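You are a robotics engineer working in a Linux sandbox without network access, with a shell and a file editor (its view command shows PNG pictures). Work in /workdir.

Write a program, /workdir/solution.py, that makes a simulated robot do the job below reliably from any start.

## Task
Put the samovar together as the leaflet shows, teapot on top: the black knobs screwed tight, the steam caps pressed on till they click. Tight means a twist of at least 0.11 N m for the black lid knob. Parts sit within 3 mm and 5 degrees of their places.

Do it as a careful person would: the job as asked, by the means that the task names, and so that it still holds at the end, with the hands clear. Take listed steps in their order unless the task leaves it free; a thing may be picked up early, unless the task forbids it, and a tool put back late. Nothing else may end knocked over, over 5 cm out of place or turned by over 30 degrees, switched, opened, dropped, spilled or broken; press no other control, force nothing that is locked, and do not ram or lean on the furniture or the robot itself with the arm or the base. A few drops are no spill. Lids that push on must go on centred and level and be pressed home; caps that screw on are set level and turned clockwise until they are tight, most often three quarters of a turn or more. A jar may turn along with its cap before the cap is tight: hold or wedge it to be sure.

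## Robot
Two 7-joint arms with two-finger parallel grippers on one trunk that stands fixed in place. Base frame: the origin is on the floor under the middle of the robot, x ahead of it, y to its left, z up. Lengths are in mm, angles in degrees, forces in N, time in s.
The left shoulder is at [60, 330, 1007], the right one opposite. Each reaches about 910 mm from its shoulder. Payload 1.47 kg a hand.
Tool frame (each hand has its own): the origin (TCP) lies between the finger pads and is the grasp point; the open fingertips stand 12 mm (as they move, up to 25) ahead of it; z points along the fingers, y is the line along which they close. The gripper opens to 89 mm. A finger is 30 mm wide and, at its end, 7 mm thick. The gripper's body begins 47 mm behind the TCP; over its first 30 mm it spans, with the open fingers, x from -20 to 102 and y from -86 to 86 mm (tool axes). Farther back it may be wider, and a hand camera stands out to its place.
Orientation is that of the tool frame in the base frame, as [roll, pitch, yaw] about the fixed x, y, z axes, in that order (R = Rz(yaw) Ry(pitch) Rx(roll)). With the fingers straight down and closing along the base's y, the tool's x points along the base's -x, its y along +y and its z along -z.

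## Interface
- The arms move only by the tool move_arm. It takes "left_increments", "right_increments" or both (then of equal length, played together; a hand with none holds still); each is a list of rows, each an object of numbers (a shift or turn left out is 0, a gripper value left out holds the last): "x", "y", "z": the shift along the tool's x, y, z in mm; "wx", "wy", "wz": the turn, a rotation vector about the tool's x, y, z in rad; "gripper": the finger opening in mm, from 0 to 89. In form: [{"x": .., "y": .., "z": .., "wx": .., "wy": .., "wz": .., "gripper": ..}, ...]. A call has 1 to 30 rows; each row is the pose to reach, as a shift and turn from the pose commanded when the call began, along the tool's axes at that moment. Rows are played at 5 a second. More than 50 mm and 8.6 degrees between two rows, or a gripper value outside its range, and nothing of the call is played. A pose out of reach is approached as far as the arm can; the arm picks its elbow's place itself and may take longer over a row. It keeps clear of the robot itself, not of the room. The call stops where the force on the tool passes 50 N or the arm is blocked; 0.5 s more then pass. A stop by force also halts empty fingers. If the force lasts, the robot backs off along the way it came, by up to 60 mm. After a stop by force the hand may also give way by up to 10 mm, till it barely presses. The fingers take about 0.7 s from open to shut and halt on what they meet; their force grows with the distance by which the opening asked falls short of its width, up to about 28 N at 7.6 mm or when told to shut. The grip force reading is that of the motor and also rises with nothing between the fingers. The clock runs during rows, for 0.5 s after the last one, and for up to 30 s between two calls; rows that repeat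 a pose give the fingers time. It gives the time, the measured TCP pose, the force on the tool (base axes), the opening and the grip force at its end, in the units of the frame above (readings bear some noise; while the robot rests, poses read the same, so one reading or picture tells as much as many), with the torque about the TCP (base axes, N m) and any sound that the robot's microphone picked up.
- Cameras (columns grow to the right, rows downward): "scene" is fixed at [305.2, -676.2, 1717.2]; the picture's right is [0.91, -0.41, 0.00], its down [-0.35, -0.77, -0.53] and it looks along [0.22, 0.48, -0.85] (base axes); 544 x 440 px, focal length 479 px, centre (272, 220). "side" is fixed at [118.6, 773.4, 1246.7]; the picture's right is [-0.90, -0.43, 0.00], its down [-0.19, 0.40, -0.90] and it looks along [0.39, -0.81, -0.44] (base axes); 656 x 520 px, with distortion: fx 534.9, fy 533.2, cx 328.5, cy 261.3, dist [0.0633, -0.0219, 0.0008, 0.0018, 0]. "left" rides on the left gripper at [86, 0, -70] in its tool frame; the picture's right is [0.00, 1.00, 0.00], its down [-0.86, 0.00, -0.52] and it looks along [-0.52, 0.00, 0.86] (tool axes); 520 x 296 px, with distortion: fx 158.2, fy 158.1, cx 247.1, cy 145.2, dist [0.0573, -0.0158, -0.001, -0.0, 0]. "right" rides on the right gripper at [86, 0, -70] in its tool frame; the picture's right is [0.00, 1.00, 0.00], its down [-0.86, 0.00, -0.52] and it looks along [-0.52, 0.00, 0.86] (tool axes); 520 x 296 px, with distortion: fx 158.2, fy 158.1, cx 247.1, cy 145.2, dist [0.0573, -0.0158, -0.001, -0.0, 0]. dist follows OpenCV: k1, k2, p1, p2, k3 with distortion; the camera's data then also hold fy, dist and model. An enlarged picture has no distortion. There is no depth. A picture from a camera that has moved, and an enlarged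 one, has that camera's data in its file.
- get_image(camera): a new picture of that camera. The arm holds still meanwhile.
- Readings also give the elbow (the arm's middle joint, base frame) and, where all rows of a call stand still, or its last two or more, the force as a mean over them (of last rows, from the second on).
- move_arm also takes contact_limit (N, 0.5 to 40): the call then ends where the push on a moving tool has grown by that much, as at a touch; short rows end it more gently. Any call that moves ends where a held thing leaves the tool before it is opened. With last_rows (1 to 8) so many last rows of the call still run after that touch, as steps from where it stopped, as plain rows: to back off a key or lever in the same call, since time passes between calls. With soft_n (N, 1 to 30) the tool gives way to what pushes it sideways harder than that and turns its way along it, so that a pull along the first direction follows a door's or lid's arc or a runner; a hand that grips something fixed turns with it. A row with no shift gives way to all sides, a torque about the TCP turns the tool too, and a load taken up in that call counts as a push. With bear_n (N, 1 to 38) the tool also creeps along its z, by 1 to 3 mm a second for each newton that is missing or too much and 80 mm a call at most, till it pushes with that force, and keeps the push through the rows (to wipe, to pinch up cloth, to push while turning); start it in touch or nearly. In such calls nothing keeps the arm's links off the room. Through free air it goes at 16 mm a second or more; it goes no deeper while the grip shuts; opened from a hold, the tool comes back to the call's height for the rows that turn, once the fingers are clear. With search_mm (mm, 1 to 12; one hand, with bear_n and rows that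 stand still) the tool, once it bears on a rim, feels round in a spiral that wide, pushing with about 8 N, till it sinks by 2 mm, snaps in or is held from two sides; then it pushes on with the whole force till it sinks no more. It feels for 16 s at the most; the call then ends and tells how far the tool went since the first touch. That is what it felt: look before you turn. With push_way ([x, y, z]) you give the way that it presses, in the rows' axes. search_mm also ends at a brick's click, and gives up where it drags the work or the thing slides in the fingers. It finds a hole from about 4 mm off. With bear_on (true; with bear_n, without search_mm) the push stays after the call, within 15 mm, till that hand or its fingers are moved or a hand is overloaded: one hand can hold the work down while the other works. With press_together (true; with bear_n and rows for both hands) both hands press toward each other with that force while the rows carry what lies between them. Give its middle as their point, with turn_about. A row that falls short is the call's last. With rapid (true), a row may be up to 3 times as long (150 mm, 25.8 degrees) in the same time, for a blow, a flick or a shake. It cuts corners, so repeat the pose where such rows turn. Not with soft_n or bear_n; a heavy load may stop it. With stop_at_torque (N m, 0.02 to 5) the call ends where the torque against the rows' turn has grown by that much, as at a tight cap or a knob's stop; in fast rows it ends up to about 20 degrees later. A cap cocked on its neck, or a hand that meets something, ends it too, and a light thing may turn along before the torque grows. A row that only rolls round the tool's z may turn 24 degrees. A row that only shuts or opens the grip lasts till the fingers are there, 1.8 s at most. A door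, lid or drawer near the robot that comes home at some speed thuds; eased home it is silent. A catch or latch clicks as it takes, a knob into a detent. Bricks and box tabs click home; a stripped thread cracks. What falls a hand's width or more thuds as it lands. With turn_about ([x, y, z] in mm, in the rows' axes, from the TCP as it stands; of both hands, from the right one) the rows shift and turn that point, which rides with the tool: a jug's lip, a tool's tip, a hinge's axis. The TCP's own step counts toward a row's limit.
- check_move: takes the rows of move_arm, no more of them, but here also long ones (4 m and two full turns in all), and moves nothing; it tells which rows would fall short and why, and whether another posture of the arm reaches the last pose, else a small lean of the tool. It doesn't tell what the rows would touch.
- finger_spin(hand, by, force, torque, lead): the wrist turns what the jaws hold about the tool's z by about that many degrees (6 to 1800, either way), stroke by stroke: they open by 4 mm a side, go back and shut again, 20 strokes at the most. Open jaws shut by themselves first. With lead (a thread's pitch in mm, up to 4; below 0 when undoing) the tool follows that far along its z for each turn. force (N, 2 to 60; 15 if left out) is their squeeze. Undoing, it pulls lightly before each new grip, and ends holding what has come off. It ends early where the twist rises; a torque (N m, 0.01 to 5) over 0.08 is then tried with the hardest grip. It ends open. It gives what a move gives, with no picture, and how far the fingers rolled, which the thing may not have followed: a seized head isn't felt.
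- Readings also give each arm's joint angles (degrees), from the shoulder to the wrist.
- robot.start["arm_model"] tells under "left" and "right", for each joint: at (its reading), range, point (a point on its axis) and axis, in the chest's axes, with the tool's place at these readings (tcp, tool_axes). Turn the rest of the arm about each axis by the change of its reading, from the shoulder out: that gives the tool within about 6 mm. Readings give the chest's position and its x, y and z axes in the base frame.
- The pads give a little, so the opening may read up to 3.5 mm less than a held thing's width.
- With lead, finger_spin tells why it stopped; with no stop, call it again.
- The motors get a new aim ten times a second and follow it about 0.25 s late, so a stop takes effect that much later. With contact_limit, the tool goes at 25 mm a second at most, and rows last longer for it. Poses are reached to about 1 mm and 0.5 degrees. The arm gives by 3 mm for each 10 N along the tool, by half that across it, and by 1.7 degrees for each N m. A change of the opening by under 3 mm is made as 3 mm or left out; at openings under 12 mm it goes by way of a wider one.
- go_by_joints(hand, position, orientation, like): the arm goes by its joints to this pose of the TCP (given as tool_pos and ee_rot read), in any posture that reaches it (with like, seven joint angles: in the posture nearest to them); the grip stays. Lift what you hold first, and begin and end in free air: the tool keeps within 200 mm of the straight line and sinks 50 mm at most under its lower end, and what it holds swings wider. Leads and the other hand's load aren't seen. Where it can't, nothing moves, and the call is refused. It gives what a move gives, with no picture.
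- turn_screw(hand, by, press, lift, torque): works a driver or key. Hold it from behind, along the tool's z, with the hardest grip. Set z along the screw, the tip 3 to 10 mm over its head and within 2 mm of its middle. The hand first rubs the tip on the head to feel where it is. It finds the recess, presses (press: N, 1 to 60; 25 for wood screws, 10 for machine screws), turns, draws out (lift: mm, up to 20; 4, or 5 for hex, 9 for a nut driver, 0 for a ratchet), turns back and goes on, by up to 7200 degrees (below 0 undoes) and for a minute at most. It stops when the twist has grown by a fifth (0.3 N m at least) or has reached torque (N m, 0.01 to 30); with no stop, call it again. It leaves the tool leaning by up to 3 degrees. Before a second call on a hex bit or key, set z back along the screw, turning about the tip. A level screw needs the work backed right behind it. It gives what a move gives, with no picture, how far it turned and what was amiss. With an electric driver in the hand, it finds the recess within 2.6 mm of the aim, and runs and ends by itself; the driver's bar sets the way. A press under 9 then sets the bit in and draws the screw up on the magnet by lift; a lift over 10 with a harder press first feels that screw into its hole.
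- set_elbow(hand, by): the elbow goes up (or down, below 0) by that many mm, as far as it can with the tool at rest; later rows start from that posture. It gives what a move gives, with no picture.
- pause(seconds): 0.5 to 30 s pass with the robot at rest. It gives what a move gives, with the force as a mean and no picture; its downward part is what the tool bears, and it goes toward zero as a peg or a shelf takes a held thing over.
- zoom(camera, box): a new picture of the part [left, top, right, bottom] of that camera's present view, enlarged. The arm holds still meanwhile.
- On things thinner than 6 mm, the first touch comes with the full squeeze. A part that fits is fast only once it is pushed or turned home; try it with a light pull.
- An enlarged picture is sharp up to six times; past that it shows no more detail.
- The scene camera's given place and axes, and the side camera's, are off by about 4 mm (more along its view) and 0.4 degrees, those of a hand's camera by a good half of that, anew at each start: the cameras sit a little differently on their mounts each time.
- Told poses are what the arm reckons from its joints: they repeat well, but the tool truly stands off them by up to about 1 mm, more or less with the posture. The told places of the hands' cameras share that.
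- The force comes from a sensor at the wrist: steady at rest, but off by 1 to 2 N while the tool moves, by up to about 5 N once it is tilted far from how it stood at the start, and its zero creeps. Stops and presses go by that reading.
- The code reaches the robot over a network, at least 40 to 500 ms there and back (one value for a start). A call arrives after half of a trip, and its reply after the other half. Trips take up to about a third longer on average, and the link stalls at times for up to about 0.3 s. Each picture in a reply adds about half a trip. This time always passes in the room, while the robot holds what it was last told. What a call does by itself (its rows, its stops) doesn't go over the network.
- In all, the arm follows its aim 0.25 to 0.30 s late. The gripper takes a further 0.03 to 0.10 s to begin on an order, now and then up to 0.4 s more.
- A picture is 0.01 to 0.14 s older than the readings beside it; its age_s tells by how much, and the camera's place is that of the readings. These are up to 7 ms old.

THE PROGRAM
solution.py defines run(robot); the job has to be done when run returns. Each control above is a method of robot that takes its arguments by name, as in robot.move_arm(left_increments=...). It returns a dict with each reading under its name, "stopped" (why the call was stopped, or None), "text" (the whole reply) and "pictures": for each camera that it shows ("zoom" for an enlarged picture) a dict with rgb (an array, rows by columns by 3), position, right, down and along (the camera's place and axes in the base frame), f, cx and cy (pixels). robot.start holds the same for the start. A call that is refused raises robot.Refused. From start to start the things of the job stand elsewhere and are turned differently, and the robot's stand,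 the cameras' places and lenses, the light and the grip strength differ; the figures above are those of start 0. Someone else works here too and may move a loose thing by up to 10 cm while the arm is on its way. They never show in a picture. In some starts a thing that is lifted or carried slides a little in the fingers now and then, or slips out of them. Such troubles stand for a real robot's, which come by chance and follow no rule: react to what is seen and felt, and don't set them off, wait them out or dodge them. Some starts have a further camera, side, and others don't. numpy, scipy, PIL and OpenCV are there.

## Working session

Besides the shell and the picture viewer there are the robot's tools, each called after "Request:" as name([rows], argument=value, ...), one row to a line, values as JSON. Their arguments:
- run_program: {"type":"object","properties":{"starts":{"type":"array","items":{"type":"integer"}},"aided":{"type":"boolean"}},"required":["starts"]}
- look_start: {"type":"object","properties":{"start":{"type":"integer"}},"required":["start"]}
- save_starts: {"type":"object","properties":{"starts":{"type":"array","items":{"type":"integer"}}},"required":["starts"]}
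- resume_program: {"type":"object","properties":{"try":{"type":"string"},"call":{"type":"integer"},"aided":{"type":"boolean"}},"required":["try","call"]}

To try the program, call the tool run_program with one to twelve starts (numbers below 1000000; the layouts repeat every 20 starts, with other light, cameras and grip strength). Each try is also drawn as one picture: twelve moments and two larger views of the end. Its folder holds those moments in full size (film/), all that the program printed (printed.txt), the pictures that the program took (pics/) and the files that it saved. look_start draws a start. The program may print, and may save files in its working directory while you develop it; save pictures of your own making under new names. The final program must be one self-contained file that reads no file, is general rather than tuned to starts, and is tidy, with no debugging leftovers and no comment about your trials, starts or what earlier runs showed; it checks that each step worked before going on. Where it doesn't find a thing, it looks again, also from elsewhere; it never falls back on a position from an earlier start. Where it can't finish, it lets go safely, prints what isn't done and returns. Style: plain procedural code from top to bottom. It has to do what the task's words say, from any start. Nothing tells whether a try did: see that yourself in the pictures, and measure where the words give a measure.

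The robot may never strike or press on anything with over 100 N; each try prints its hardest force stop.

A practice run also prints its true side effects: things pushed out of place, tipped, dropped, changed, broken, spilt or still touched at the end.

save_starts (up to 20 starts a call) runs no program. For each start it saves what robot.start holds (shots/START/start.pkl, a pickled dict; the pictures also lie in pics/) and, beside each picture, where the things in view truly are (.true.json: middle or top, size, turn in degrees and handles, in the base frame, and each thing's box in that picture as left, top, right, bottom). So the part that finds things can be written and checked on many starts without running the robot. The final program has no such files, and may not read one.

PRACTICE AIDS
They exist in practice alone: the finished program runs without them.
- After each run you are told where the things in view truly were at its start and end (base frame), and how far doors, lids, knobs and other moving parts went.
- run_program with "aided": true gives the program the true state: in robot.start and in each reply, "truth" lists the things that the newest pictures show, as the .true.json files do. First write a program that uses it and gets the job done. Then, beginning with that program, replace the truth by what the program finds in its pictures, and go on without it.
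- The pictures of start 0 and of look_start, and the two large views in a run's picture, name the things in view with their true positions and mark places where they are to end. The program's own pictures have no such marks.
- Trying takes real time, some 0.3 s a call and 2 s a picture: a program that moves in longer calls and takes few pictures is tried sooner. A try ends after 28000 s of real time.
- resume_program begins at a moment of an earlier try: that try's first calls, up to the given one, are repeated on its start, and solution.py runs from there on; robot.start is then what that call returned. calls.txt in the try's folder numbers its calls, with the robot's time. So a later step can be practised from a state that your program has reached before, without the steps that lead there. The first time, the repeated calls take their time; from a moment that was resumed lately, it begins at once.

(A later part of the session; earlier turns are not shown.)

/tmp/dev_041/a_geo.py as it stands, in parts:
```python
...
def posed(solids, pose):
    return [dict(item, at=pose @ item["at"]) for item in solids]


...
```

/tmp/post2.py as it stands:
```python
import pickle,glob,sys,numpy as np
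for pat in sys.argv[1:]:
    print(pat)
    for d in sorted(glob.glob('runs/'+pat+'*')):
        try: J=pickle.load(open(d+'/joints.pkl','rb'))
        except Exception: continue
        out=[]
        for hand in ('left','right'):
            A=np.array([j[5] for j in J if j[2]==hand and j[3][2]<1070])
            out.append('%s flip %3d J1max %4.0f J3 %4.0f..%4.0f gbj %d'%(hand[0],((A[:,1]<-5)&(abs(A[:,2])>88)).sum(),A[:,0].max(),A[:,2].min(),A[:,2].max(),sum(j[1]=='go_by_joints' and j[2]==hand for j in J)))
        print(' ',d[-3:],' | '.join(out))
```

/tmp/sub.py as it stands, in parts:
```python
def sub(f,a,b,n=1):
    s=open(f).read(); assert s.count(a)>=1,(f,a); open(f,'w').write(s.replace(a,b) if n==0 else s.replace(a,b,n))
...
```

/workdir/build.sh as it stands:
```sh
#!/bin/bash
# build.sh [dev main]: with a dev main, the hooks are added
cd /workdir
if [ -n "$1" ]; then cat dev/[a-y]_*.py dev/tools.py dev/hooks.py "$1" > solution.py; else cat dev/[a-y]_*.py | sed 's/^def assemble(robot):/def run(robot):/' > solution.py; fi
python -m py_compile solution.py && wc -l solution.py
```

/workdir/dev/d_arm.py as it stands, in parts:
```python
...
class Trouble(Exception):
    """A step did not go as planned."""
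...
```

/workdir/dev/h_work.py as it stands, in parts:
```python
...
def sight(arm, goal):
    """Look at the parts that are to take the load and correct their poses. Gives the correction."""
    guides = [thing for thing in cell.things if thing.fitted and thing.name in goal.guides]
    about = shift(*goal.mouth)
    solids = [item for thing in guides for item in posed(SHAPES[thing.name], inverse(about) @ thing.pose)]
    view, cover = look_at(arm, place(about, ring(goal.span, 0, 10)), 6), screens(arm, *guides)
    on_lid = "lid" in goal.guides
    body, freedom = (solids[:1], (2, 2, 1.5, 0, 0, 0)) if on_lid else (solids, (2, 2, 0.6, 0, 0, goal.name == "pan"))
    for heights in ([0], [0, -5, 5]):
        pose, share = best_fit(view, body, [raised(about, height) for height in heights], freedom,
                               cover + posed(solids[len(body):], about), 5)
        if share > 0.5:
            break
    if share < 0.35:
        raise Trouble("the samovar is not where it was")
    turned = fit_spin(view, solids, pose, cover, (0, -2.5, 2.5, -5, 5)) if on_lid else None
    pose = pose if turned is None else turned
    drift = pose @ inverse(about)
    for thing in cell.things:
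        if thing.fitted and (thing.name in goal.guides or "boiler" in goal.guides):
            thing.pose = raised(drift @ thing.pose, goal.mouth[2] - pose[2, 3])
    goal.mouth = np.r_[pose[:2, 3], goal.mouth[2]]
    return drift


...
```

```bash
cd /workdir && python - <<'E'
exec(open('/tmp/sub.py').read())
f='dev/h_work.py'
sub(f,'''    for heights in ([0], [0, -5, 5]):
''','''    for heights, reach in (([0], 5), ([0, -5, 5], 9)):
''',1)
sub(f,'''cover + posed(solids[len(body):], about), 5)''','''cover + posed(solids[len(body):], about), reach)''',1)
sub(f,'''    if share < 0.35:
        raise Trouble("the samovar''','''    if share < 0.42:
        raise Trouble("the samovar''',1)
E
./build.sh test/m7.py
```

```text
2465 solution.py
```

Request:
run_program(starts=[147,154,156,157])

```text
start 147: the program ran to its end; ended at 1274 s after 730 calls; force stops 0; side effects: none; picture: runs/042_start147/film.png
truly, at the start (base frame, mm): ash pan middle [421.0, -353.0, 749.0], turned 92.0 degrees; samovar tap plug middle [345.0, -197.0, 769.0], turned 115.0 degrees; copper fire tube middle [629.0, 64.0, 812.0], turned -144.0 degrees; charcoal basket middle [522.0, 168.0, 796.0], turned 101.0 degrees; brass samovar lid middle [276.0, 212.0, 755.0], turned 158.0 degrees; brass teapot crown middle [396.0, 379.0, 765.0], turned -37.0 degrees; green teapot middle [303.0, -376.0, 771.0], turned 94.0 degrees; tea strainer middle [239.0, -235.0, 762.0], turned 58.0 degrees; green teapot lid middle [476.0, -174.0, 755.0], turned 87.0 degrees; black lid knob middle [401.0, 149.0, 753.0], turned 145.0 degrees; black lid knob middle [219.0, -43.0, 753.0], turned 101.0 degrees; copper steam cap middle [212.0, 357.0, 748.0], turned -174.0 degrees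; copper steam cap middle [306.0, 325.0, 748.0], turned 111.0 degrees; brass samovar boiler middle [408.0, -10.0, 827.0], turned -90.0 degrees; samovar leaflet middle [639.0, -339.0, 873.0], turned -91.0 degrees
truly, at the end (base frame, mm): ash pan middle [445.0, -45.0, 762.0], turned -90.0 degrees; samovar tap plug middle [338.0, -10.0, 845.0], turned -90.0 degrees; copper fire tube middle [446.0, -10.0, 883.0], turned -143.0 degrees; charcoal basket middle [446.0, -10.0, 911.0], turned 97.0 degrees; brass samovar lid middle [446.0, -10.0, 923.0], turned 90.0 degrees; brass teapot crown middle [447.0, -10.0, 963.0], turned -29.0 degrees; green teapot middle [446.0, -10.0, 1005.0], turned -90.0 degrees; tea strainer middle [446.0, -10.0, 1025.0], turned -114.0 degrees; green teapot lid middle [446.0, -9.0, 1055.0], turned -87.0 degrees; black lid knob middle [447.0, 38.0, 933.0], turned 168.0 degrees; black lid knob middle [446.0, -58.0, 933.0], turned -28.0 degrees; copper steam cap middle [398.0, -10.0, 927.0], turned -31.0 degrees; copper steam cap middle [494.0, -10.0, 927.0], turned -123.0 degrees; foil-wrapped kebab middle [235.0, -900.0, 755.0], turned -6.0 degrees
Trouble with the ash pan: it is not where it was
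Done: the samovar is put together.

start 154: the program ran to its end; ended at 1176 s after 674 calls; force stops 0; side effects: none; picture: runs/042_start154/film.png
truly, at the start (base frame, mm): ash pan middle [559.0, -353.0, 749.0], turned -172.0 degrees; samovar tap plug middle [398.0, -85.0, 769.0], turned 47.0 degrees; copper fire tube middle [724.0, -56.0, 812.0], turned 125.0 degrees; charcoal basket middle [555.0, 406.0, 796.0], turned -87.0 degrees; brass samovar lid middle [499.0, 160.0, 755.0], turned -178.0 degrees; brass teapot crown middle [651.0, 147.0, 765.0], turned 66.0 degrees; green teapot middle [414.0, -384.0, 771.0], turned -84.0 degrees; tea strainer middle [516.0, -445.0, 762.0], turned -91.0 degrees; green teapot lid middle [626.0, -256.0, 755.0], turned -93.0 degrees; black lid knob middle [383.0, 173.0, 753.0], turned -155.0 degrees; black lid knob middle [354.0, 318.0, 753.0], turned -108.0 degrees; copper steam cap middle [619.0, 350.0, 748.0], turned 94.0 degrees; copper steam cap middle [423.0, 349.0, 748.0], turned -124.0 degrees; brass samovar boiler middle [558.0, -60.0, 827.0], turned -90.0 degrees
truly, at the end (base frame, mm): ash pan middle [594.0, -95.0, 762.0], turned -90.0 degrees; samovar tap plug middle [487.0, -60.0, 845.0], turned -89.0 degrees; copper fire tube middle [595.0, -60.0, 882.0], turned 104.0 degrees; charcoal basket middle [595.0, -60.0, 911.0], turned -172.0 degrees; brass samovar lid middle [595.0, -60.0, 923.0], turned 92.0 degrees; brass teapot crown middle [596.0, -60.0, 963.0], turned 46.0 degrees; green teapot middle [595.0, -59.0, 1005.0], turned -90.0 degrees; tea strainer middle [596.0, -60.0, 1025.0], turned -71.0 degrees; green teapot lid middle [596.0, -60.0, 1055.0], turned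 -153.0 degrees; black lid knob middle [597.0, -108.0, 933.0], turned -161.0 degrees; black lid knob middle [594.0, -12.0, 933.0], turned 2.0 degrees; copper steam cap middle [548.0, -62.0, 927.0], turned -88.0 degrees; copper steam cap middle [643.0, -59.0, 927.0], turned 141.0 degrees
Done: the samovar is put together.

start 156: the program ran to its end; ended at 1317 s after 801 calls; force stops 0; side effects: none; picture: runs/042_start156/film.png
truly, at the start (base frame, mm): ash pan middle [579.0, -293.0, 749.0], turned -108.0 degrees; samovar tap plug middle [665.0, -280.0, 769.0], turned -130.0 degrees; copper fire tube middle [485.0, -204.0, 812.0], turned 73.0 degrees; charcoal basket middle [633.0, 112.0, 796.0], turned 161.0 degrees; brass samovar lid middle [451.0, 371.0, 755.0], turned -30.0 degrees; brass teapot crown middle [645.0, 295.0, 765.0], turned 30.0 degrees; green teapot middle [456.0, -416.0, 771.0], turned 93.0 degrees; tea strainer middle [591.0, -434.0, 762.0], turned 156.0 degrees; green teapot lid middle [610.0, -554.0, 755.0], turned -2.0 degrees; black lid knob middle [500.0, 175.0, 753.0], turned -137.0 degrees; black lid knob middle [419.0, 41.0, 753.0], turned -163.0 degrees; copper steam cap middle [535.0, 91.0, 748.0], turned -153.0 degrees; copper steam cap middle [725.0, 65.0, 748.0], turned 120.0 degrees; brass samovar boiler middle [558.0, -60.0, 827.0], turned -90.0 degrees
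truly, at the end (base frame, mm): ash pan middle [595.0, -95.0, 762.0], turned -90.0 degrees; samovar tap plug middle [487.0, -60.0, 845.0], turned 89.0 degrees; copper fire tube middle [595.0, -60.0, 882.0], turned 103.0 degrees; charcoal basket middle [596.0, -60.0, 911.0], turned 147.0 degrees; brass samovar lid middle [596.0, -60.0, 923.0], turned 91.0 degrees; brass teapot crown middle [596.0, -60.0, 963.0], turned -29.0 degrees; green teapot middle [595.0, -60.0, 1005.0], turned -89.0 degrees; tea strainer middle [595.0, -60.0, 1025.0], turned 167.0 degrees; green teapot lid middle [596.0, -60.0, 1055.0], turned 9.0 degrees; black lid knob middle [595.0, -12.0, 933.0], turned -49.0 degrees; black lid knob middle [596.0, -108.0, 933.0], turned 6.0 degrees; copper steam cap middle [548.0, -61.0, 927.0], turned -40.0 degrees; copper steam cap middle [644.0, -60.0, 927.0], turned 139.0 degrees
Trouble with the fire tube: stopped in row 3 (right hand): the held thing left the tool
Trouble with the lid knob: stopped in row 4 (right hand): the held thing left the tool
Done: the samovar is put together.

start 157: the program ran to its end; ended at 1417 s after 906 calls; force stops 0; side effects: none; picture: runs/042_start157/film.png
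truly, at the start (base frame, mm): ash pan middle [469.0, -161.0, 749.0], turned -87.0 degrees; samovar tap plug middle [218.0, -75.0, 769.0], turned 2.0 degrees; copper fire tube middle [582.0, 186.0, 812.0], turned -57.0 degrees; charcoal basket middle [450.0, 215.0, 796.0], turned 176.0 degrees; brass samovar lid middle [324.0, 350.0, 755.0], turned 176.0 degrees; brass teapot crown middle [655.0, 313.0, 765.0], turned -84.0 degrees; green teapot middle [241.0, -274.0, 771.0], turned 16.0 degrees; tea strainer middle [443.0, -364.0, 762.0], turned 105.0 degrees; green teapot lid middle [384.0, -188.0, 755.0], turned -104.0 degrees; black lid knob middle [222.0, 231.0, 753.0], turned -155.0 degrees; black lid knob middle [215.0, 397.0, 753.0], turned 109.0 degrees; copper steam cap middle [520.0, 339.0, 748.0], turned -61.0 degrees; copper steam cap middle [230.0, 66.0, 748.0], turned -166.0 degrees; brass samovar boiler middle [408.0, 40.0, 827.0], turned -90.0 degrees; samovar leaflet middle [637.0, -324.0, 873.0], turned -91.0 degrees
truly, at the end (base frame, mm): ash pan middle [446.0, 6.0, 762.0], turned -90.0 degrees; samovar tap plug middle [337.0, 40.0, 845.0], turned -90.0 degrees; copper fire tube middle [445.0, 41.0, 882.0], turned -57.0 degrees; charcoal basket middle [445.0, 41.0, 911.0], turned 135.0 degrees; brass samovar lid middle [446.0, 41.0, 923.0], turned -89.0 degrees; brass teapot crown middle [446.0, 41.0, 963.0], turned -87.0 degrees; green teapot middle [446.0, 41.0, 1005.0], turned -89.0 degrees; tea strainer middle [446.0, 41.0, 1025.0], turned 146.0 degrees; green teapot lid middle [446.0, 41.0, 1055.0], turned -142.0 degrees; black lid knob middle [445.0, 89.0, 933.0], turned -29.0 degrees; black lid knob middle [447.0, -7.0, 933.0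], turned 7.0 degrees; copper steam cap middle [398.0, 40.0, 927.0], turned 109.0 degrees; copper steam cap middle [494.0, 41.0, 927.0], turned 169.0 degrees; foil-wrapped kebab middle [235.0, -850.0, 755.0], turned -6.0 degrees
Done: the samovar is put together.
```

```bash
cd /workdir; python /tmp/post2.py 042; grep -c set_elbow runs/042*/log.txt; grep -h set_elbow runs/042_start157/log.txt | sed -E "s/F\[.*g[0-9.]+ +//; s/\{'hand': '[a-z]+', //" | cut -c1-150 | head -50; grep -h "^real" runs/042*/log.txt
```

```text
042
  147 l flip   0 J1max   84 J3  -36..  39 gbj 0 | r flip   0 J1max   51 J3  -17..  54 gbj 0
  154 l flip   0 J1max   41 J3  -30..  42 gbj 0 | r flip   0 J1max   50 J3  -38..  46 gbj 0
  156 l flip   0 J1max   50 J3  -31..  26 gbj 0 | r flip   0 J1max   76 J3  -74..  48 gbj 0
  157 l flip   0 J1max   56 J3  -30..  37 gbj 0 | r flip   0 J1max   31 J3   -9..  51 gbj 0
runs/042_start147/log.txt:21
runs/042_start154/log.txt:22
runs/042_start156/log.txt:20
runs/042_start157/log.txt:20
    #2 t4 set_elbow right n0 'by': 20.1405690552715} p[442.1, -276.0, 1086.2] [43.5, -21.0, -28.9, 115.4, -9.9, 83.2, -120.9] [32.0, -391.0, 1297.1]
    #5 t9 set_elbow right n0 'by': 6.021647744811162} p[425.0, -446.2, 1092.7] [16.6, -21.2, -27.7, 114.7, -9.6, 84.3, -63.2] [6.7, -371.0, 1296.9]
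    #44 t78 set_elbow right n0 'by': 13.010600183765519} p[433.6, 56.8, 1001.1] [31.3, 24.3, 34.2, 85.4, -38.5, 92.0, 126.2] [182.0, -220.8, 1256.0]
    #47 t82 set_elbow right n0 'by': 7.718506277210054} p[453.5, 46.8, 1029.9] [22.6, 26.2, 33.7, 74.6, -19.4, 94.4, 86.8] [204.1, -237.9, 1250.9]
    #49 t85 set_elbow right n0 'by': 9.110319969200873} p[473.4, 35.6, 1057.0] [19.5, 32.8, 26.5, 59.6, 1.2, 103.5, 50.1] [239.0, -241.9, 1227.9]
    #61 t101 set_elbow right n0 'by': 7.62251593950532} p[449.5, 60.8, 1023.0] [25.3, 27.5, 31.0, 73.1, -16.9, 93.8, -106.1] [207.0, -231.2, 1245.9]
    #63 t104 set_elbow right n0 'by': 7.269944555393749} p[494.2, 42.4, 1005.8] [23.6, 47.1, 25.6, 44.5, -2.3, 110.8, -139.3] [277.1, -211.0, 1172.0]
    #100 t204 set_elbow left n0 'by': 7.290261896950369} p[335.8, 340.9, 904.8] [28.6, -26.0, -22.7, 149.1, -18.8, 69.5, -22.7] [-5.1, 388.1, 1292.0]
    #107 t214 set_elbow left n0 'by': 10.112625417153822} p[348.7, 484.8, 1002.3] [-6.5, -26.3, -21.3, 133.7, -3.8, 76.3, 25.4] [-27.0, 339.1, 1291.4]
    #109 t218 set_elbow left n0 'by': 6.47946207771065} p[305.1, 620.3, 1099.4] [-19.3, -20.9, -24.6, 113.9, -8.4, 85.4, 8.5] [-3.9, 331.0, 1298.1]
    #244 t442 set_elbow left n0 'by': 7.461363391654231} p[336.5, 144.8, 1006.8] [16.8, -34.2, 16.6, 141.3, 5.3, 66.5, 26.7] [-62.0, 351.0, 1277.9]
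    #732 t1142 set_elbow right n0 'by': 7.548039239844229} p[355.6, -497.8, 1055.5] [-55.2, -28.0, 19.4, 126.9, 10.1, 81.3, -2.1] [21.1, -243.0, 1289.
    #734 t1145 set_elbow right n0 'by': 11.70821718009779} p[399.9, -326.0, 990.7] [-26.9, -26.4, 22.3, 135.7, 12.6, 72.1, 7.1] [-8.1, -272.9, 1291.0]
    #736 t1149 set_elbow right n0 'by': 10.186331134810416} p[351.4, -155.2, 926.3] [-3.4, -22.2, 29.9, 142.1, 16.3, 63.0, 15.1] [-7.1, -300.0, 1295.0
    #738 t1152 set_elbow right n0 'by': 6.93514792543624} p[223.8, -32.6, 861.2] [17.9, -14.7, 40.4, 146.5, 18.1, 52.3, 24.8] [16.1, -309.1, 1301.0]
    #750 t1171 set_elbow right n0 'by': 7.3357872956480605} p[497.7, 41.0, 972.1] [16.9, 28.4, 28.8, 80.5, -7.9, 80.4, 44.6] [225.0, -253.0, 1243.0]
    #825 t1294 set_elbow left n0 'by': 8.047957032479644} p[317.2, 107.8, 1024.3] [15.5, -29.1, 20.3, 132.9, 10.6, 75.0, 33.1] [-41.0, 339.0, 1286.9]
    #827 t1297 set_elbow left n0 'by': 10.466729913578092} p[226.1, 33.3, 943.7] [30.8, -26.1, 24.6, 143.6, 17.7, 62.3, 55.9] [-25.0, 355.0, 1291.1]
    #830 t1302 set_elbow left n0 'by': 6.231916924386496} p[221.8, -188.6, 894.6] [40.7, 21.4, 32.6, 105.7, -3.9, 56.6, 90.1] [154.1, 211.8, 1263.9]
    #832 t1306 set_elbow left n0 'by': 8.642075927799397} p[247.0, -271.7, 846.9] [54.5, 40.1, 21.4, 83.1, -6.9, 59.3, 91.1] [176.0, 134.9, 1198.8]
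real 1834
real 1698
real 1881
real 2081
```

```bash
cd /workdir && for r in 039 041 042; do grep -h "^real" runs/${r}*/log.txt | tr '\n' ' '; echo; done; grep -h STEP runs/042_start154/log.txt | awk '{print $2,$3,$NF}' | tr '\n' ';'; echo; grep -h STEP runs/041_start153/log.txt | awk '{print $2,$3,$NF}' | tr '\n' ';'; uptime
```

```text
real 2175 real 1914 real 2254 real 1863 real 1902 real 2088 real 1808 real 689 real 1798 real 1648 real 1637 real 1597 
real 1853 real 1734 real 1512 real 926 real 1700 real 1563 real 1554 real 1539 real 1701 real 1410 real 688 real 1963 
real 1834 real 1698 real 1881 real 2081 
plug final 303;teapot lid 371;pan relay 413;pan final 436;tube final 469;basket final 523;lid final 593;knob final 645;knob final 998;cap final 1332;cap final 1404;crown final 1479;teapot final 1534;strainer final 1590;teapot lid 1637;
plug final 215;pan relay 261;pan final 306;tube final 363;basket final 406;lid final 447;knob final 497;knob final 829;cap final 1102;cap final 1176;crown final 1227;teapot final 1267;strainer final 1316;teapot lid 1361; 06:59:15 up 18:01,  0 users,  load average: 0.09, 0.15, 0.31
```

Request:
run_program(starts=[158,159,160,161,162,163,164,165,166,167,168,169])

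```text
start 158: the program ran to its end; ended at 1314 s after 731 calls; force stops 0; side effects: none; picture: runs/043_start158/film.png
truly, at the start (base frame, mm): ash pan middle [522.0, -157.0, 749.0], turned 82.0 degrees; samovar tap plug middle [347.0, 98.0, 769.0], turned 40.0 degrees; copper fire tube middle [728.0, 54.0, 812.0], turned 29.0 degrees; charcoal basket middle [440.0, 248.0, 796.0], turned 112.0 degrees; brass samovar lid middle [611.0, 388.0, 755.0], turned 166.0 degrees; brass teapot crown middle [421.0, 395.0, 765.0], turned -152.0 degrees; green teapot middle [388.0, -272.0, 771.0], turned -9.0 degrees; tea strainer middle [543.0, -280.0, 762.0], turned 126.0 degrees; green teapot lid middle [429.0, -142.0, 755.0], turned 109.0 degrees; black lid knob middle [428.0, 518.0, 753.0], turned 157.0 degrees; black lid knob middle [315.0, 414.0, 753.0], turned -9.0 degrees; copper steam cap middle [365.0, 274.0, 748.0], turned 160.0 degrees; copper steam cap middle [702.0, 132.0, 748.0], turned -135.0 degrees; brass samovar boiler middle [508.0, 90.0, 827.0], turned -90.0 degrees
truly, at the end (base frame, mm): ash pan middle [546.0, 55.0, 762.0], turned -90.0 degrees; samovar tap plug middle [437.0, 89.0, 845.0], turned 89.0 degrees; copper fire tube middle [546.0, 90.0, 882.0], turned 34.0 degrees; charcoal basket middle [546.0, 90.0, 911.0], turned 122.0 degrees; brass samovar lid middle [546.0, 90.0, 923.0], turned -89.0 degrees; brass teapot crown middle [546.0, 90.0, 963.0], turned 50.0 degrees; green teapot middle [546.0, 91.0, 1005.0], turned -89.0 degrees; tea strainer middle [546.0, 90.0, 1025.0], turned 163.0 degrees; green teapot lid middle [546.0, 90.0, 1055.0], turned 178.0 degrees; black lid knob middle [547.0, 42.0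, 933.0], turned 63.0 degrees; black lid knob middle [545.0, 138.0, 933.0], turned 80.0 degrees; copper steam cap middle [498.0, 89.0, 927.0], turned 1.0 degrees; copper steam cap middle [594.0, 91.0, 927.0], turned 113.0 degrees; foil-wrapped kebab middle [335.0, -800.0, 755.0], turned -6.0 degrees
Trouble with the ash pan: stopped in row 3 (right hand): the held thing left the tool
Done: the samovar is put together.

start 159: the program ran to its end; ended at 1260 s after 705 calls; force stops 0; side effects: none; picture: runs/043_start159/film.png
truly, at the start (base frame, mm): ash pan middle [582.0, -141.0, 749.0], turned -79.0 degrees; samovar tap plug middle [359.0, -55.0, 769.0], turned -135.0 degrees; copper fire tube middle [346.0, 128.0, 812.0], turned 48.0 degrees; charcoal basket middle [725.0, 298.0, 796.0], turned -158.0 degrees; brass samovar lid middle [421.0, 282.0, 755.0], turned -82.0 degrees; brass teapot crown middle [525.0, 482.0, 765.0], turned 86.0 degrees; green teapot middle [481.0, -281.0, 771.0], turned 9.0 degrees; tea strainer middle [549.0, -417.0, 762.0], turned 119.0 degrees; green teapot lid middle [467.0, -128.0, 755.0], turned 97.0 degrees; black lid knob middle [355.0, -162.0, 753.0], turned -91.0 degrees; black lid knob middle [536.0, 241.0, 753.0], turned -80.0 degrees; copper steam cap middle [342.0, 3.0, 748.0], turned 54.0 degrees; copper steam cap middle [537.0, 306.0, 748.0], turned 134.0 degrees; brass samovar boiler middle [508.0, 40.0, 827.0], turned -90.0 degrees
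truly, at the end (base frame, mm): ash pan middle [545.0, 5.0, 762.0], turned -90.0 degrees; samovar tap plug middle [437.0, 40.0, 845.0], turned -92.0 degrees; copper fire tube middle [546.0, 40.0, 883.0], turned 56.0 degrees; charcoal basket middle [546.0, 40.0, 911.0], turned -150.0 degrees; brass samovar lid middle [546.0, 40.0, 923.0], turned -90.0 degrees; brass teapot crown middle [547.0, 40.0, 963.0], turned 86.0 degrees; green teapot middle [547.0, 41.0, 1005.0], turned -89.0 degrees; tea strainer middle [547.0, 41.0, 1025.0], turned 156.0 degrees; green teapot lid middle [547.0, 41.0, 1055.0], turned 57.0 degrees; black lid knob middle [546.0, -8.0, 933.0], turned -85.0 degrees; black lid knob middle [546.0, 88.0, 933.0], turned 24.0 degrees; copper steam cap middle [594.0, 40.0, 927.0], turned -168.0 degrees; copper steam cap middle [498.0, 40.0, 927.0], turned -38.0 degrees; foil-wrapped kebab middle [335.0, -850.0, 755.0], turned -6.0 degrees
Trouble with the steam cap: it is not where it was
Done: the samovar is put together.

start 160: the program ran to its end; ended at 1451 s after 777 calls; force stops 0; side effects: none; picture: runs/043_start160/film.png
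truly, at the start (base frame, mm): ash pan middle [677.0, -276.0, 749.0], turned 72.0 degrees; samovar tap plug middle [504.0, 86.0, 769.0], turned 126.0 degrees; copper fire tube middle [814.0, 159.0, 812.0], turned 115.0 degrees; charcoal basket middle [776.0, 19.0, 796.0], turned -9.0 degrees; brass samovar lid middle [647.0, 170.0, 755.0], turned -104.0 degrees; brass teapot crown middle [586.0, 333.0, 765.0], turned -65.0 degrees; green teapot middle [503.0, -442.0, 771.0], turned -6.0 degrees; tea strainer middle [537.0, -336.0, 762.0], turned -159.0 degrees; green teapot lid middle [562.0, -548.0, 755.0], turned 47.0 degrees; black lid knob middle [423.0, -130.0, 753.0], turned -43.0 degrees; black lid knob middle [478.0, 157.0, 753.0], turned -10.0 degrees; copper steam cap middle [456.0, 403.0, 748.0], turned 154.0 degrees; copper steam cap middle [460.0, 338.0, 748.0], turned -59.0 degrees; brass samovar boiler middle [608.0, -60.0, 827.0], turned -90.0 degrees
truly, at the end (base frame, mm): ash pan middle [645.0, -94.0, 762.0], turned -90.0 degrees; samovar tap plug middle [537.0, -60.0, 845.0], turned 89.0 degrees; copper fire tube middle [645.0, -60.0, 883.0], turned 72.0 degrees; charcoal basket middle [645.0, -60.0, 911.0], turned -41.0 degrees; brass samovar lid middle [646.0, -60.0, 923.0], turned -89.0 degrees; brass teapot crown middle [646.0, -60.0, 963.0], turned -161.0 degrees; green teapot middle [645.0, -59.0, 1005.0], turned -90.0 degrees; tea strainer middle [646.0, -60.0, 1025.0], turned -144.0 degrees; green teapot lid middle [646.0, -60.0, 1055.0], turned 28.0 degrees; black lid knob middle [645.0, -12.0, 933.0], turned -37.0 degrees; black lid knob middle [647.0, -108.0, 933.0], turned -8.0 degrees; copper steam cap middle [598.0, -61.0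, 927.0], turned -30.0 degrees; copper steam cap middle [694.0, -59.0, 927.0], turned -143.0 degrees
Trouble with the charcoal basket: the samovar is not where it was
Trouble with the teapot lid: it is not where it was
Done: the samovar is put together.

start 161: the program ran to its end; ended at 1500 s after 777 calls; force stops 0; side effects: none; picture: runs/043_start161/film.png
truly, at the start (base frame, mm): ash pan middle [585.0, -435.0, 749.0], turned 107.0 degrees; samovar tap plug middle [666.0, -87.0, 769.0], turned 86.0 degrees; copper fire tube middle [708.0, 126.0, 812.0], turned -171.0 degrees; charcoal basket middle [453.0, 340.0, 796.0], turned 76.0 degrees; brass samovar lid middle [467.0, 156.0, 755.0], turned 74.0 degrees; brass teapot crown middle [648.0, 386.0, 765.0], turned -127.0 degrees; green teapot middle [466.0, -313.0, 771.0], turned -102.0 degrees; tea strainer middle [361.0, -502.0, 762.0], turned 40.0 degrees; green teapot lid middle [327.0, -327.0, 755.0], turned -152.0 degrees; black lid knob middle [397.0, -201.0, 753.0], turned 180.0 degrees; black lid knob middle [368.0, 24.0, 753.0], turned -179.0 degrees; copper steam cap middle [343.0, 209.0, 748.0], turned -80.0 degrees; copper steam cap middle [380.0, 291.0, 748.0], turned 68.0 degrees; brass samovar boiler middle [508.0, -60.0, 827.0], turned -90.0 degrees; samovar leaflet middle [744.0, -390.0, 873.0], turned -90.0 degrees
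truly, at the end (base frame, mm): ash pan middle [545.0, -94.0, 762.0], turned -90.0 degrees; samovar tap plug middle [437.0, -60.0, 845.0], turned -90.0 degrees; copper fire tube middle [546.0, -59.0, 883.0], turned 120.0 degrees; charcoal basket middle [546.0, -60.0, 911.0], turned 34.0 degrees; brass samovar lid middle [546.0, -60.0, 923.0], turned 90.0 degrees; brass teapot crown middle [546.0, -60.0, 963.0], turned -164.0 degrees; green teapot middle [546.0, -59.0, 1005.0], turned -90.0 degrees; tea strainer middle [546.0, -60.0, 1025.0], turned -35.0 degrees; green teapot lid middle [547.0, -61.0, 1055.0], turned -14.0 degrees; black lid knob middle [546.0, -12.0, 933.0], turned -85.0 degrees; black lid knob middle [546.0, -108.0, 933.0], turned 96.0 degrees; copper steam cap middle [498.0, -60.0, 927.0], turned 119.0 degrees; copper steam cap middle [594.0, -59.0, 927.0], turned -52.0 degrees
Trouble with the ash pan: stopped in row 5 (right hand): the held thing left the tool
Trouble with the samovar lid: stopped in row 3 (right hand): the held thing left the tool
Done: the samovar is put together.

start 162: the program ran to its end; ended at 1819 s after 957 calls; force stops 0; side effects: none; picture: runs/043_start162/film.png
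truly, at the start (base frame, mm): ash pan middle [510.0, -173.0, 749.0], turned -81.0 degrees; samovar tap plug middle [444.0, -397.0, 769.0], turned -26.0 degrees; copper fire tube middle [313.0, 331.0, 812.0], turned -76.0 degrees; charcoal basket middle [681.0, 127.0, 796.0], turned 132.0 degrees; brass samovar lid middle [507.0, 252.0, 755.0], turned 17.0 degrees; brass teapot crown middle [488.0, 515.0, 765.0], turned -90.0 degrees; green teapot middle [337.0, -267.0, 771.0], turned 0.0 degrees; tea strainer middle [500.0, -328.0, 762.0], turned -82.0 degrees; green teapot lid middle [282.0, -32.0, 755.0], turned -87.0 degrees; black lid knob middle [283.0, 188.0, 753.0], turned -175.0 degrees; black lid knob middle [356.0, 434.0, 753.0], turned 7.0 degrees; copper steam cap middle [395.0, 234.0, 748.0], turned 43.0 degrees; copper steam cap middle [664.0, 315.0, 748.0], turned 50.0 degrees; brass samovar boiler middle [458.0, 40.0, 827.0], turned -90.0 degrees; samovar leaflet middle [694.0, -290.0, 873.0], turned -90.0 degrees
truly, at the end (base frame, mm): ash pan middle [496.0, 5.0, 762.0], turned -90.0 degrees; samovar tap plug middle [387.0, 40.0, 845.0], turned -90.0 degrees; copper fire tube middle [495.0, 40.0, 882.0], turned -67.0 degrees; charcoal basket middle [495.0, 41.0, 911.0], turned 150.0 degrees; brass samovar lid middle [495.0, 40.0, 923.0], turned 91.0 degrees; brass teapot crown middle [496.0, 40.0, 963.0], turned -98.0 degrees; green teapot middle [496.0, 40.0, 1005.0], turned -89.0 degrees; tea strainer middle [495.0, 40.0, 1025.0], turned -73.0 degrees; green teapot lid middle [495.0, 40.0, 1055.0], turned -99.0 degrees; black lid knob middle [494.0, 88.0, 933.0], turned -39.0 degrees; black lid knob middle [495.0, -8.0, 933.0], turned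 63.0 degrees; copper steam cap middle [543.0, 41.0, 927.0], turned 47.0 degrees; copper steam cap middle [447.0, 40.0, 927.0], turned -162.0 degrees; foil-wrapped kebab middle [285.0, -850.0, 755.0], turned -6.0 degrees
Trouble with the lid knob: stopped in row 4 (left hand): the held thing left the tool
Trouble with the lid knob: stopped in row 6 (left hand): the held thing left the tool
Trouble with the tea strainer: stopped in row 3 (right hand): the held thing left the tool
Trouble with the tea strainer: it is not where it was
Done: the samovar is put together.

start 163: the program ran to its end; ended at 1034 s after 636 calls; force stops 0; side effects: none; picture: runs/043_start163/film.png
truly, at the start (base frame, mm): ash pan middle [480.0, -336.0, 749.0], turned 170.0 degrees; samovar tap plug middle [502.0, -451.0, 769.0], turned 29.0 degrees; copper fire tube middle [525.0, 389.0, 812.0], turned -17.0 degrees; charcoal basket middle [669.0, 134.0, 796.0], turned 70.0 degrees; brass samovar lid middle [356.0, 197.0, 755.0], turned -88.0 degrees; brass teapot crown middle [621.0, 290.0, 765.0], turned 11.0 degrees; green teapot middle [306.0, -420.0, 771.0], turned 40.0 degrees; tea strainer middle [441.0, -520.0, 762.0], turned -7.0 degrees; green teapot lid middle [299.0, -101.0, 755.0], turned -2.0 degrees; black lid knob middle [664.0, 64.0, 753.0], turned -133.0 degrees; black lid knob middle [573.0, 194.0, 753.0], turned 113.0 degrees; copper steam cap middle [601.0, 365.0, 748.0], turned -99.0 degrees; copper steam cap middle [272.0, 35.0, 748.0], turned 14.0 degrees; brass samovar boiler middle [458.0, -60.0, 827.0], turned -90.0 degrees
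truly, at the end (base frame, mm): ash pan middle [495.0, -95.0, 762.0], turned -90.0 degrees; samovar tap plug middle [387.0, -60.0, 845.0], turned -91.0 degrees; copper fire tube middle [495.0, -60.0, 883.0], turned -9.0 degrees; charcoal basket middle [495.0, -59.0, 911.0], turned 22.0 degrees; brass samovar lid middle [495.0, -59.0, 923.0], turned -90.0 degrees; brass teapot crown middle [494.0, -59.0, 963.0], turned -123.0 degrees; green teapot middle [495.0, -59.0, 1005.0], turned -89.0 degrees; tea strainer middle [495.0, -59.0, 1025.0], turned -101.0 degrees; green teapot lid middle [495.0, -59.0, 1055.0], turned -156.0 degrees; black lid knob middle [495.0, -107.0, 933.0], turned 150.0 degrees; black lid knob middle [494.0, -11.0, 933.0], turned 176.0 degrees; copper steam cap middle [543.0, -59.0, 927.0], turned 161.0 degrees; copper steam cap middle [447.0, -60.0, 927.0], turned -158.0 degrees
Done: the samovar is put together.

start 164: the program ran to its end; ended at 1351 s after 761 calls; force stops 0; side effects: none; picture: runs/043_start164/film.png
truly, at the start (base frame, mm): ash pan middle [549.0, -111.0, 749.0], turned -62.0 degrees; samovar tap plug middle [317.0, 35.0, 769.0], turned 50.0 degrees; copper fire tube middle [604.0, 305.0, 812.0], turned -66.0 degrees; charcoal basket middle [604.0, 226.0, 796.0], turned 1.0 degrees; brass samovar lid middle [395.0, 288.0, 755.0], turned 93.0 degrees; brass teapot crown middle [486.0, 505.0, 765.0], turned -2.0 degrees; green teapot middle [502.0, -341.0, 771.0], turned -153.0 degrees; tea strainer middle [328.0, -179.0, 762.0], turned 160.0 degrees; green teapot lid middle [689.0, 116.0, 755.0], turned -114.0 degrees; black lid knob middle [573.0, 405.0, 753.0], turned 10.0 degrees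; black lid knob middle [297.0, -82.0, 753.0], turned -18.0 degrees; copper steam cap middle [327.0, 434.0, 748.0], turned 135.0 degrees; copper steam cap middle [341.0, 145.0, 748.0], turned 19.0 degrees; brass samovar boiler middle [508.0, 90.0, 827.0], turned -90.0 degrees
truly, at the end (base frame, mm): ash pan middle [545.0, 55.0, 762.0], turned -90.0 degrees; samovar tap plug middle [437.0, 90.0, 845.0], turned 89.0 degrees; copper fire tube middle [545.0, 89.0, 882.0], turned -62.0 degrees; charcoal basket middle [546.0, 90.0, 911.0], turned -20.0 degrees; brass samovar lid middle [546.0, 89.0, 923.0], turned 89.0 degrees; brass teapot crown middle [546.0, 89.0, 963.0], turned -4.0 degrees; green teapot middle [546.0, 90.0, 1005.0], turned -90.0 degrees; tea strainer middle [546.0, 89.0, 1025.0], turned 160.0 degrees; green teapot lid middle [547.0, 89.0, 1055.0], turned 17.0 degrees; black lid knob middle [547.0, 137.0, 933.0], turned 112.0 degrees; black lid knob middle [545.0, 41.0, 933.0], turned -133.0 degrees; copper steam cap middle [498.0, 90.0, 927.0], turned -65.0 degrees; copper steam cap middle [594.0, 89.0, 927.0], turned 12.0 degrees; foil-wrapped kebab middle [335.0, -800.0, 755.0], turned -6.0 degrees
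Trouble with the tap plug: stopped in row 5 (right hand): the held thing left the tool
Trouble with the teapot: stopped in row 3 (right hand): the held thing left the tool
Done: the samovar is put together.

start 165: the program ran to its end; ended at 1462 s after 790 calls; force stops 0; side effects: none; picture: runs/043_start165/film.png
truly, at the start (base frame, mm): ash pan middle [560.0, -260.0, 749.0], turned -96.0 degrees; samovar tap plug middle [356.0, 137.0, 769.0], turned 40.0 degrees; copper fire tube middle [546.0, 332.0, 812.0], turned -97.0 degrees; charcoal basket middle [350.0, 330.0, 796.0], turned -82.0 degrees; brass samovar lid middle [507.0, 205.0, 755.0], turned -115.0 degrees; brass teapot crown middle [524.0, 500.0, 765.0], turned -177.0 degrees; green teapot middle [411.0, -321.0, 771.0], turned -87.0 degrees; tea strainer middle [541.0, -391.0, 762.0], turned -65.0 degrees; green teapot lid middle [320.0, -284.0, 755.0], turned 0.0 degrees; black lid knob middle [362.0, -66.0, 753.0], turned -2.0 degrees; black lid knob middle [425.0, 410.0, 753.0], turned -79.0 degrees; copper steam cap middle [313.0, 278.0, 748.0], turned 54.0 degrees; copper steam cap middle [304.0, 385.0, 748.0], turned 11.0 degrees; brass samovar boiler middle [508.0, -10.0, 827.0], turned -90.0 degrees
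truly, at the end (base frame, mm): ash pan middle [545.0, -45.0, 762.0], turned -90.0 degrees; samovar tap plug middle [437.0, -10.0, 845.0], turned -90.0 degrees; copper fire tube middle [545.0, -10.0, 882.0], turned -164.0 degrees; charcoal basket middle [545.0, -9.0, 911.0], turned 120.0 degrees; brass samovar lid middle [545.0, -9.0, 923.0], turned 90.0 degrees; brass teapot crown middle [545.0, -9.0, 963.0], turned -174.0 degrees; green teapot middle [545.0, -10.0, 1005.0], turned -90.0 degrees; tea strainer middle [545.0, -10.0, 1025.0], turned -60.0 degrees; green teapot lid middle [545.0, -9.0, 1055.0], turned 150.0 degrees; black lid knob middle [546.0, -57.0, 933.0], turned -168.0 degrees; black lid knob middle [545.0, 39.0, 933.0], turned 29.0 degrees; copper steam cap middle [593.0, -9.0, 927.0], turned -174.0 degrees; copper steam cap middle [497.0, -10.0, 927.0], turned 175.0 degrees; foil-wrapped kebab middle [335.0, -900.0, 755.0], turned -6.0 degrees
Trouble with the ash pan: stopped in row 5 (right hand): the held thing left the tool
Trouble with the teapot: stopped in row 3 (right hand): the held thing left the tool
Done: the samovar is put together.

start 166: the program ran to its end; ended at 1107 s after 631 calls; force stops 0; side effects: none; picture: runs/043_start166/film.png
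truly, at the start (base frame, mm): ash pan middle [580.0, -233.0, 749.0], turned -89.0 degrees; samovar tap plug middle [508.0, -128.0, 769.0], turned 96.0 degrees; copper fire tube middle [653.0, 217.0, 812.0], turned 113.0 degrees; charcoal basket middle [467.0, 344.0, 796.0], turned 100.0 degrees; brass samovar lid middle [490.0, 224.0, 755.0], turned 1.0 degrees; brass teapot crown middle [591.0, 374.0, 765.0], turned -38.0 degrees; green teapot middle [448.0, -283.0, 771.0], turned 120.0 degrees; tea strainer middle [519.0, -426.0, 762.0], turned 135.0 degrees; green teapot lid middle [347.0, 123.0, 755.0], turned -109.0 degrees; black lid knob middle [378.0, 505.0, 753.0], turned 90.0 degrees; black lid knob middle [471.0, 419.0, 753.0], turned 72.0 degrees; copper steam cap middle [430.0, 455.0, 748.0], turned -94.0 degrees; copper steam cap middle [564.0, 506.0, 748.0], turned -102.0 degrees; brass samovar boiler middle [508.0, 40.0, 827.0], turned -90.0 degrees
truly, at the end (base frame, mm): ash pan middle [545.0, 5.0, 762.0], turned -90.0 degrees; samovar tap plug middle [437.0, 40.0, 845.0], turned -90.0 degrees; copper fire tube middle [545.0, 40.0, 883.0], turned 118.0 degrees; charcoal basket middle [545.0, 41.0, 911.0], turned 109.0 degrees; brass samovar lid middle [546.0, 40.0, 923.0], turned -88.0 degrees; brass teapot crown middle [546.0, 40.0, 963.0], turned -36.0 degrees; green teapot middle [546.0, 40.0, 1005.0], turned -89.0 degrees; tea strainer middle [546.0, 40.0, 1025.0], turned 177.0 degrees; green teapot lid middle [546.0, 40.0, 1055.0], turned 140.0 degrees; black lid knob middle [547.0, -8.0, 933.0], turned 6.0 degrees; black lid knob middle [545.0, 88.0, 933.0], turned 175.0 degrees; copper steam cap middle [594.0, 41.0, 927.0], turned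 -101.0 degrees; copper steam cap middle [498.0, 38.0, 927.0], turned 93.0 degrees; foil-wrapped kebab middle [335.0, -850.0, 755.0], turned -6.0 degrees
Done: the samovar is put together.

start 167: the program ran to its end; ended at 1205 s after 692 calls; force stops 0; side effects: none; picture: runs/043_start167/film.png
truly, at the start (base frame, mm): ash pan middle [420.0, -353.0, 749.0], turned 92.0 degrees; samovar tap plug middle [345.0, -197.0, 769.0], turned 115.0 degrees; copper fire tube middle [629.0, 64.0, 812.0], turned -144.0 degrees; charcoal basket middle [522.0, 168.0, 796.0], turned 101.0 degrees; brass samovar lid middle [276.0, 212.0, 755.0], turned 158.0 degrees; brass teapot crown middle [396.0, 378.0, 765.0], turned -37.0 degrees; green teapot middle [303.0, -376.0, 771.0], turned 94.0 degrees; tea strainer middle [239.0, -235.0, 762.0], turned 58.0 degrees; green teapot lid middle [476.0, -174.0, 755.0], turned 87.0 degrees; black lid knob middle [402.0, 149.0, 753.0], turned 145.0 degrees; black lid knob middle [219.0, -43.0, 753.0], turned 101.0 degrees; copper steam cap middle [212.0, 357.0, 748.0], turned -174.0 degrees; copper steam cap middle [306.0, 325.0, 748.0], turned 111.0 degrees; brass samovar boiler middle [408.0, -10.0, 827.0], turned -90.0 degrees; samovar leaflet middle [639.0, -340.0, 873.0], turned -91.0 degrees
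truly, at the end (base frame, mm): ash pan middle [445.0, -45.0, 762.0], turned -90.0 degrees; samovar tap plug middle [337.0, -10.0, 845.0], turned -90.0 degrees; copper fire tube middle [445.0, -10.0, 883.0], turned -134.0 degrees; charcoal basket middle [446.0, -9.0, 911.0], turned 98.0 degrees; brass samovar lid middle [446.0, -10.0, 923.0], turned 91.0 degrees; brass teapot crown middle [446.0, -9.0, 963.0], turned -36.0 degrees; green teapot middle [446.0, -9.0, 1005.0], turned -89.0 degrees; tea strainer middle [446.0, -9.0, 1025.0], turned -110.0 degrees; green teapot lid middle [447.0, -10.0, 1055.0], turned 50.0 degrees; black lid knob middle [447.0, -58.0, 933.0], turned -5.0 degrees; black lid knob middle [445.0, 38.0, 933.0], turned 154.0 degrees; copper steam cap middle [398.0, -10.0, 927.0], turned -23.0 degrees; copper steam cap middle [494.0, -9.0, 927.0], turned -117.0 degrees
Done: the samovar is put together.

start 168: the program ran to its end; ended at 1335 s after 701 calls; force stops 1, the hardest at 60 N; side effects: none; picture: runs/043_start168/film.png
truly, at the start (base frame, mm): ash pan middle [571.0, -236.0, 749.0], turned -87.0 degrees; samovar tap plug middle [307.0, -52.0, 769.0], turned 48.0 degrees; copper fire tube middle [528.0, 425.0, 812.0], turned -60.0 degrees; charcoal basket middle [766.0, 243.0, 796.0], turned -88.0 degrees; brass samovar lid middle [466.0, 198.0, 755.0], turned 153.0 degrees; brass teapot crown middle [412.0, 416.0, 765.0], turned -125.0 degrees; green teapot middle [409.0, -371.0, 771.0], turned 8.0 degrees; tea strainer middle [561.0, -369.0, 762.0], turned -24.0 degrees; green teapot lid middle [417.0, -177.0, 755.0], turned -80.0 degrees; black lid knob middle [427.0, -286.0, 753.0],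 turned -85.0 degrees; black lid knob middle [621.0, 251.0, 753.0], turned 123.0 degrees; copper steam cap middle [348.0, 312.0, 748.0], turned 26.0 degrees; copper steam cap middle [302.0, 337.0, 748.0], turned -34.0 degrees; brass samovar boiler middle [508.0, -10.0, 827.0], turned -90.0 degrees
truly, at the end (base frame, mm): ash pan middle [546.0, -45.0, 762.0], turned -90.0 degrees; samovar tap plug middle [437.0, -10.0, 845.0], turned -90.0 degrees; copper fire tube middle [545.0, -9.0, 882.0], turned -101.0 degrees; charcoal basket middle [545.0, -10.0, 911.0], turned -75.0 degrees; brass samovar lid middle [545.0, -10.0, 923.0], turned 90.0 degrees; brass teapot crown middle [544.0, -10.0, 963.0], turned -136.0 degrees; green teapot middle [545.0, -10.0, 1005.0], turned -90.0 degrees; tea strainer middle [545.0, -9.0, 1025.0], turned -3.0 degrees; green teapot lid middle [545.0, -10.0, 1055.0], turned -136.0 degrees; black lid knob middle [545.0, 38.0, 933.0], turned -92.0 degrees; black lid knob middle [545.0, -58.0, 933.0], turned 45.0 degrees; copper steam cap middle [497.0, -10.0, 927.0], turned -168.0 degrees; copper steam cap middle [593.0, -10.0, 927.0], turned 97.0 degrees; foil-wrapped kebab middle [335.0, -900.0, 755.0], turned -6.0 degrees
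Trouble with the ash pan: the right hand fell short
Done: the samovar is put together.

start 169: the program ran to its end; ended at 1221 s after 665 calls; force stops 0; side effects: none; picture: runs/043_start169/film.png
truly, at the start (base frame, mm): ash pan middle [376.0, -136.0, 749.0], turned 105.0 degrees; samovar tap plug middle [642.0, -379.0, 769.0], turned 168.0 degrees; copper fire tube middle [694.0, 168.0, 812.0], turned -66.0 degrees; charcoal basket middle [793.0, -11.0, 796.0], turned -149.0 degrees; brass samovar lid middle [454.0, 118.0, 755.0], turned -93.0 degrees; brass teapot crown middle [530.0, 358.0, 765.0], turned 175.0 degrees; green teapot middle [518.0, -351.0, 771.0], turned -134.0 degrees; tea strainer middle [607.0, -591.0, 762.0], turned 13.0 degrees; green teapot lid middle [383.0, -360.0, 755.0], turned -71.0 degrees; black lid knob middle [419.0, 271.0, 753.0], turned 169.0 degrees; black lid knob middle [756.0, -90.0, 753.0], turned -148.0 degrees; copper steam cap middle [552.0, 184.0, 748.0], turned 120.0 degrees; copper steam cap middle [652.0, 268.0, 748.0], turned -153.0 degrees; brass samovar boiler middle [558.0, -110.0, 827.0], turned -90.0 degrees
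truly, at the end (base frame, mm): ash pan middle [595.0, -145.0, 762.0], turned -90.0 degrees; samovar tap plug middle [487.0, -110.0, 845.0], turned 90.0 degrees; copper fire tube middle [595.0, -109.0, 882.0], turned -103.0 degrees; charcoal basket middle [595.0, -110.0, 911.0], turned 144.0 degrees; brass samovar lid middle [595.0, -109.0, 923.0], turned -90.0 degrees; brass teapot crown middle [595.0, -110.0, 963.0], turned 59.0 degrees; green teapot middle [595.0, -110.0, 1005.0], turned -90.0 degrees; tea strainer middle [596.0, -111.0, 1025.0], turned 20.0 degrees; green teapot lid middle [596.0, -110.0, 1055.0], turned 68.0 degrees; black lid knob middle [595.0, -61.0, 933.0], turned -91.0 degrees; black lid knob middle [594.0, -157.0, 933.0], turned -116.0 degrees; copper steam cap middle [547.0, -109.0, 927.0], turned -56.0 degrees; copper steam cap middle [643.0, -110.0, 927.0], turned -180.0 degrees
Trouble with the teapot lid: it is not where it was
Done: the samovar is put together.
```

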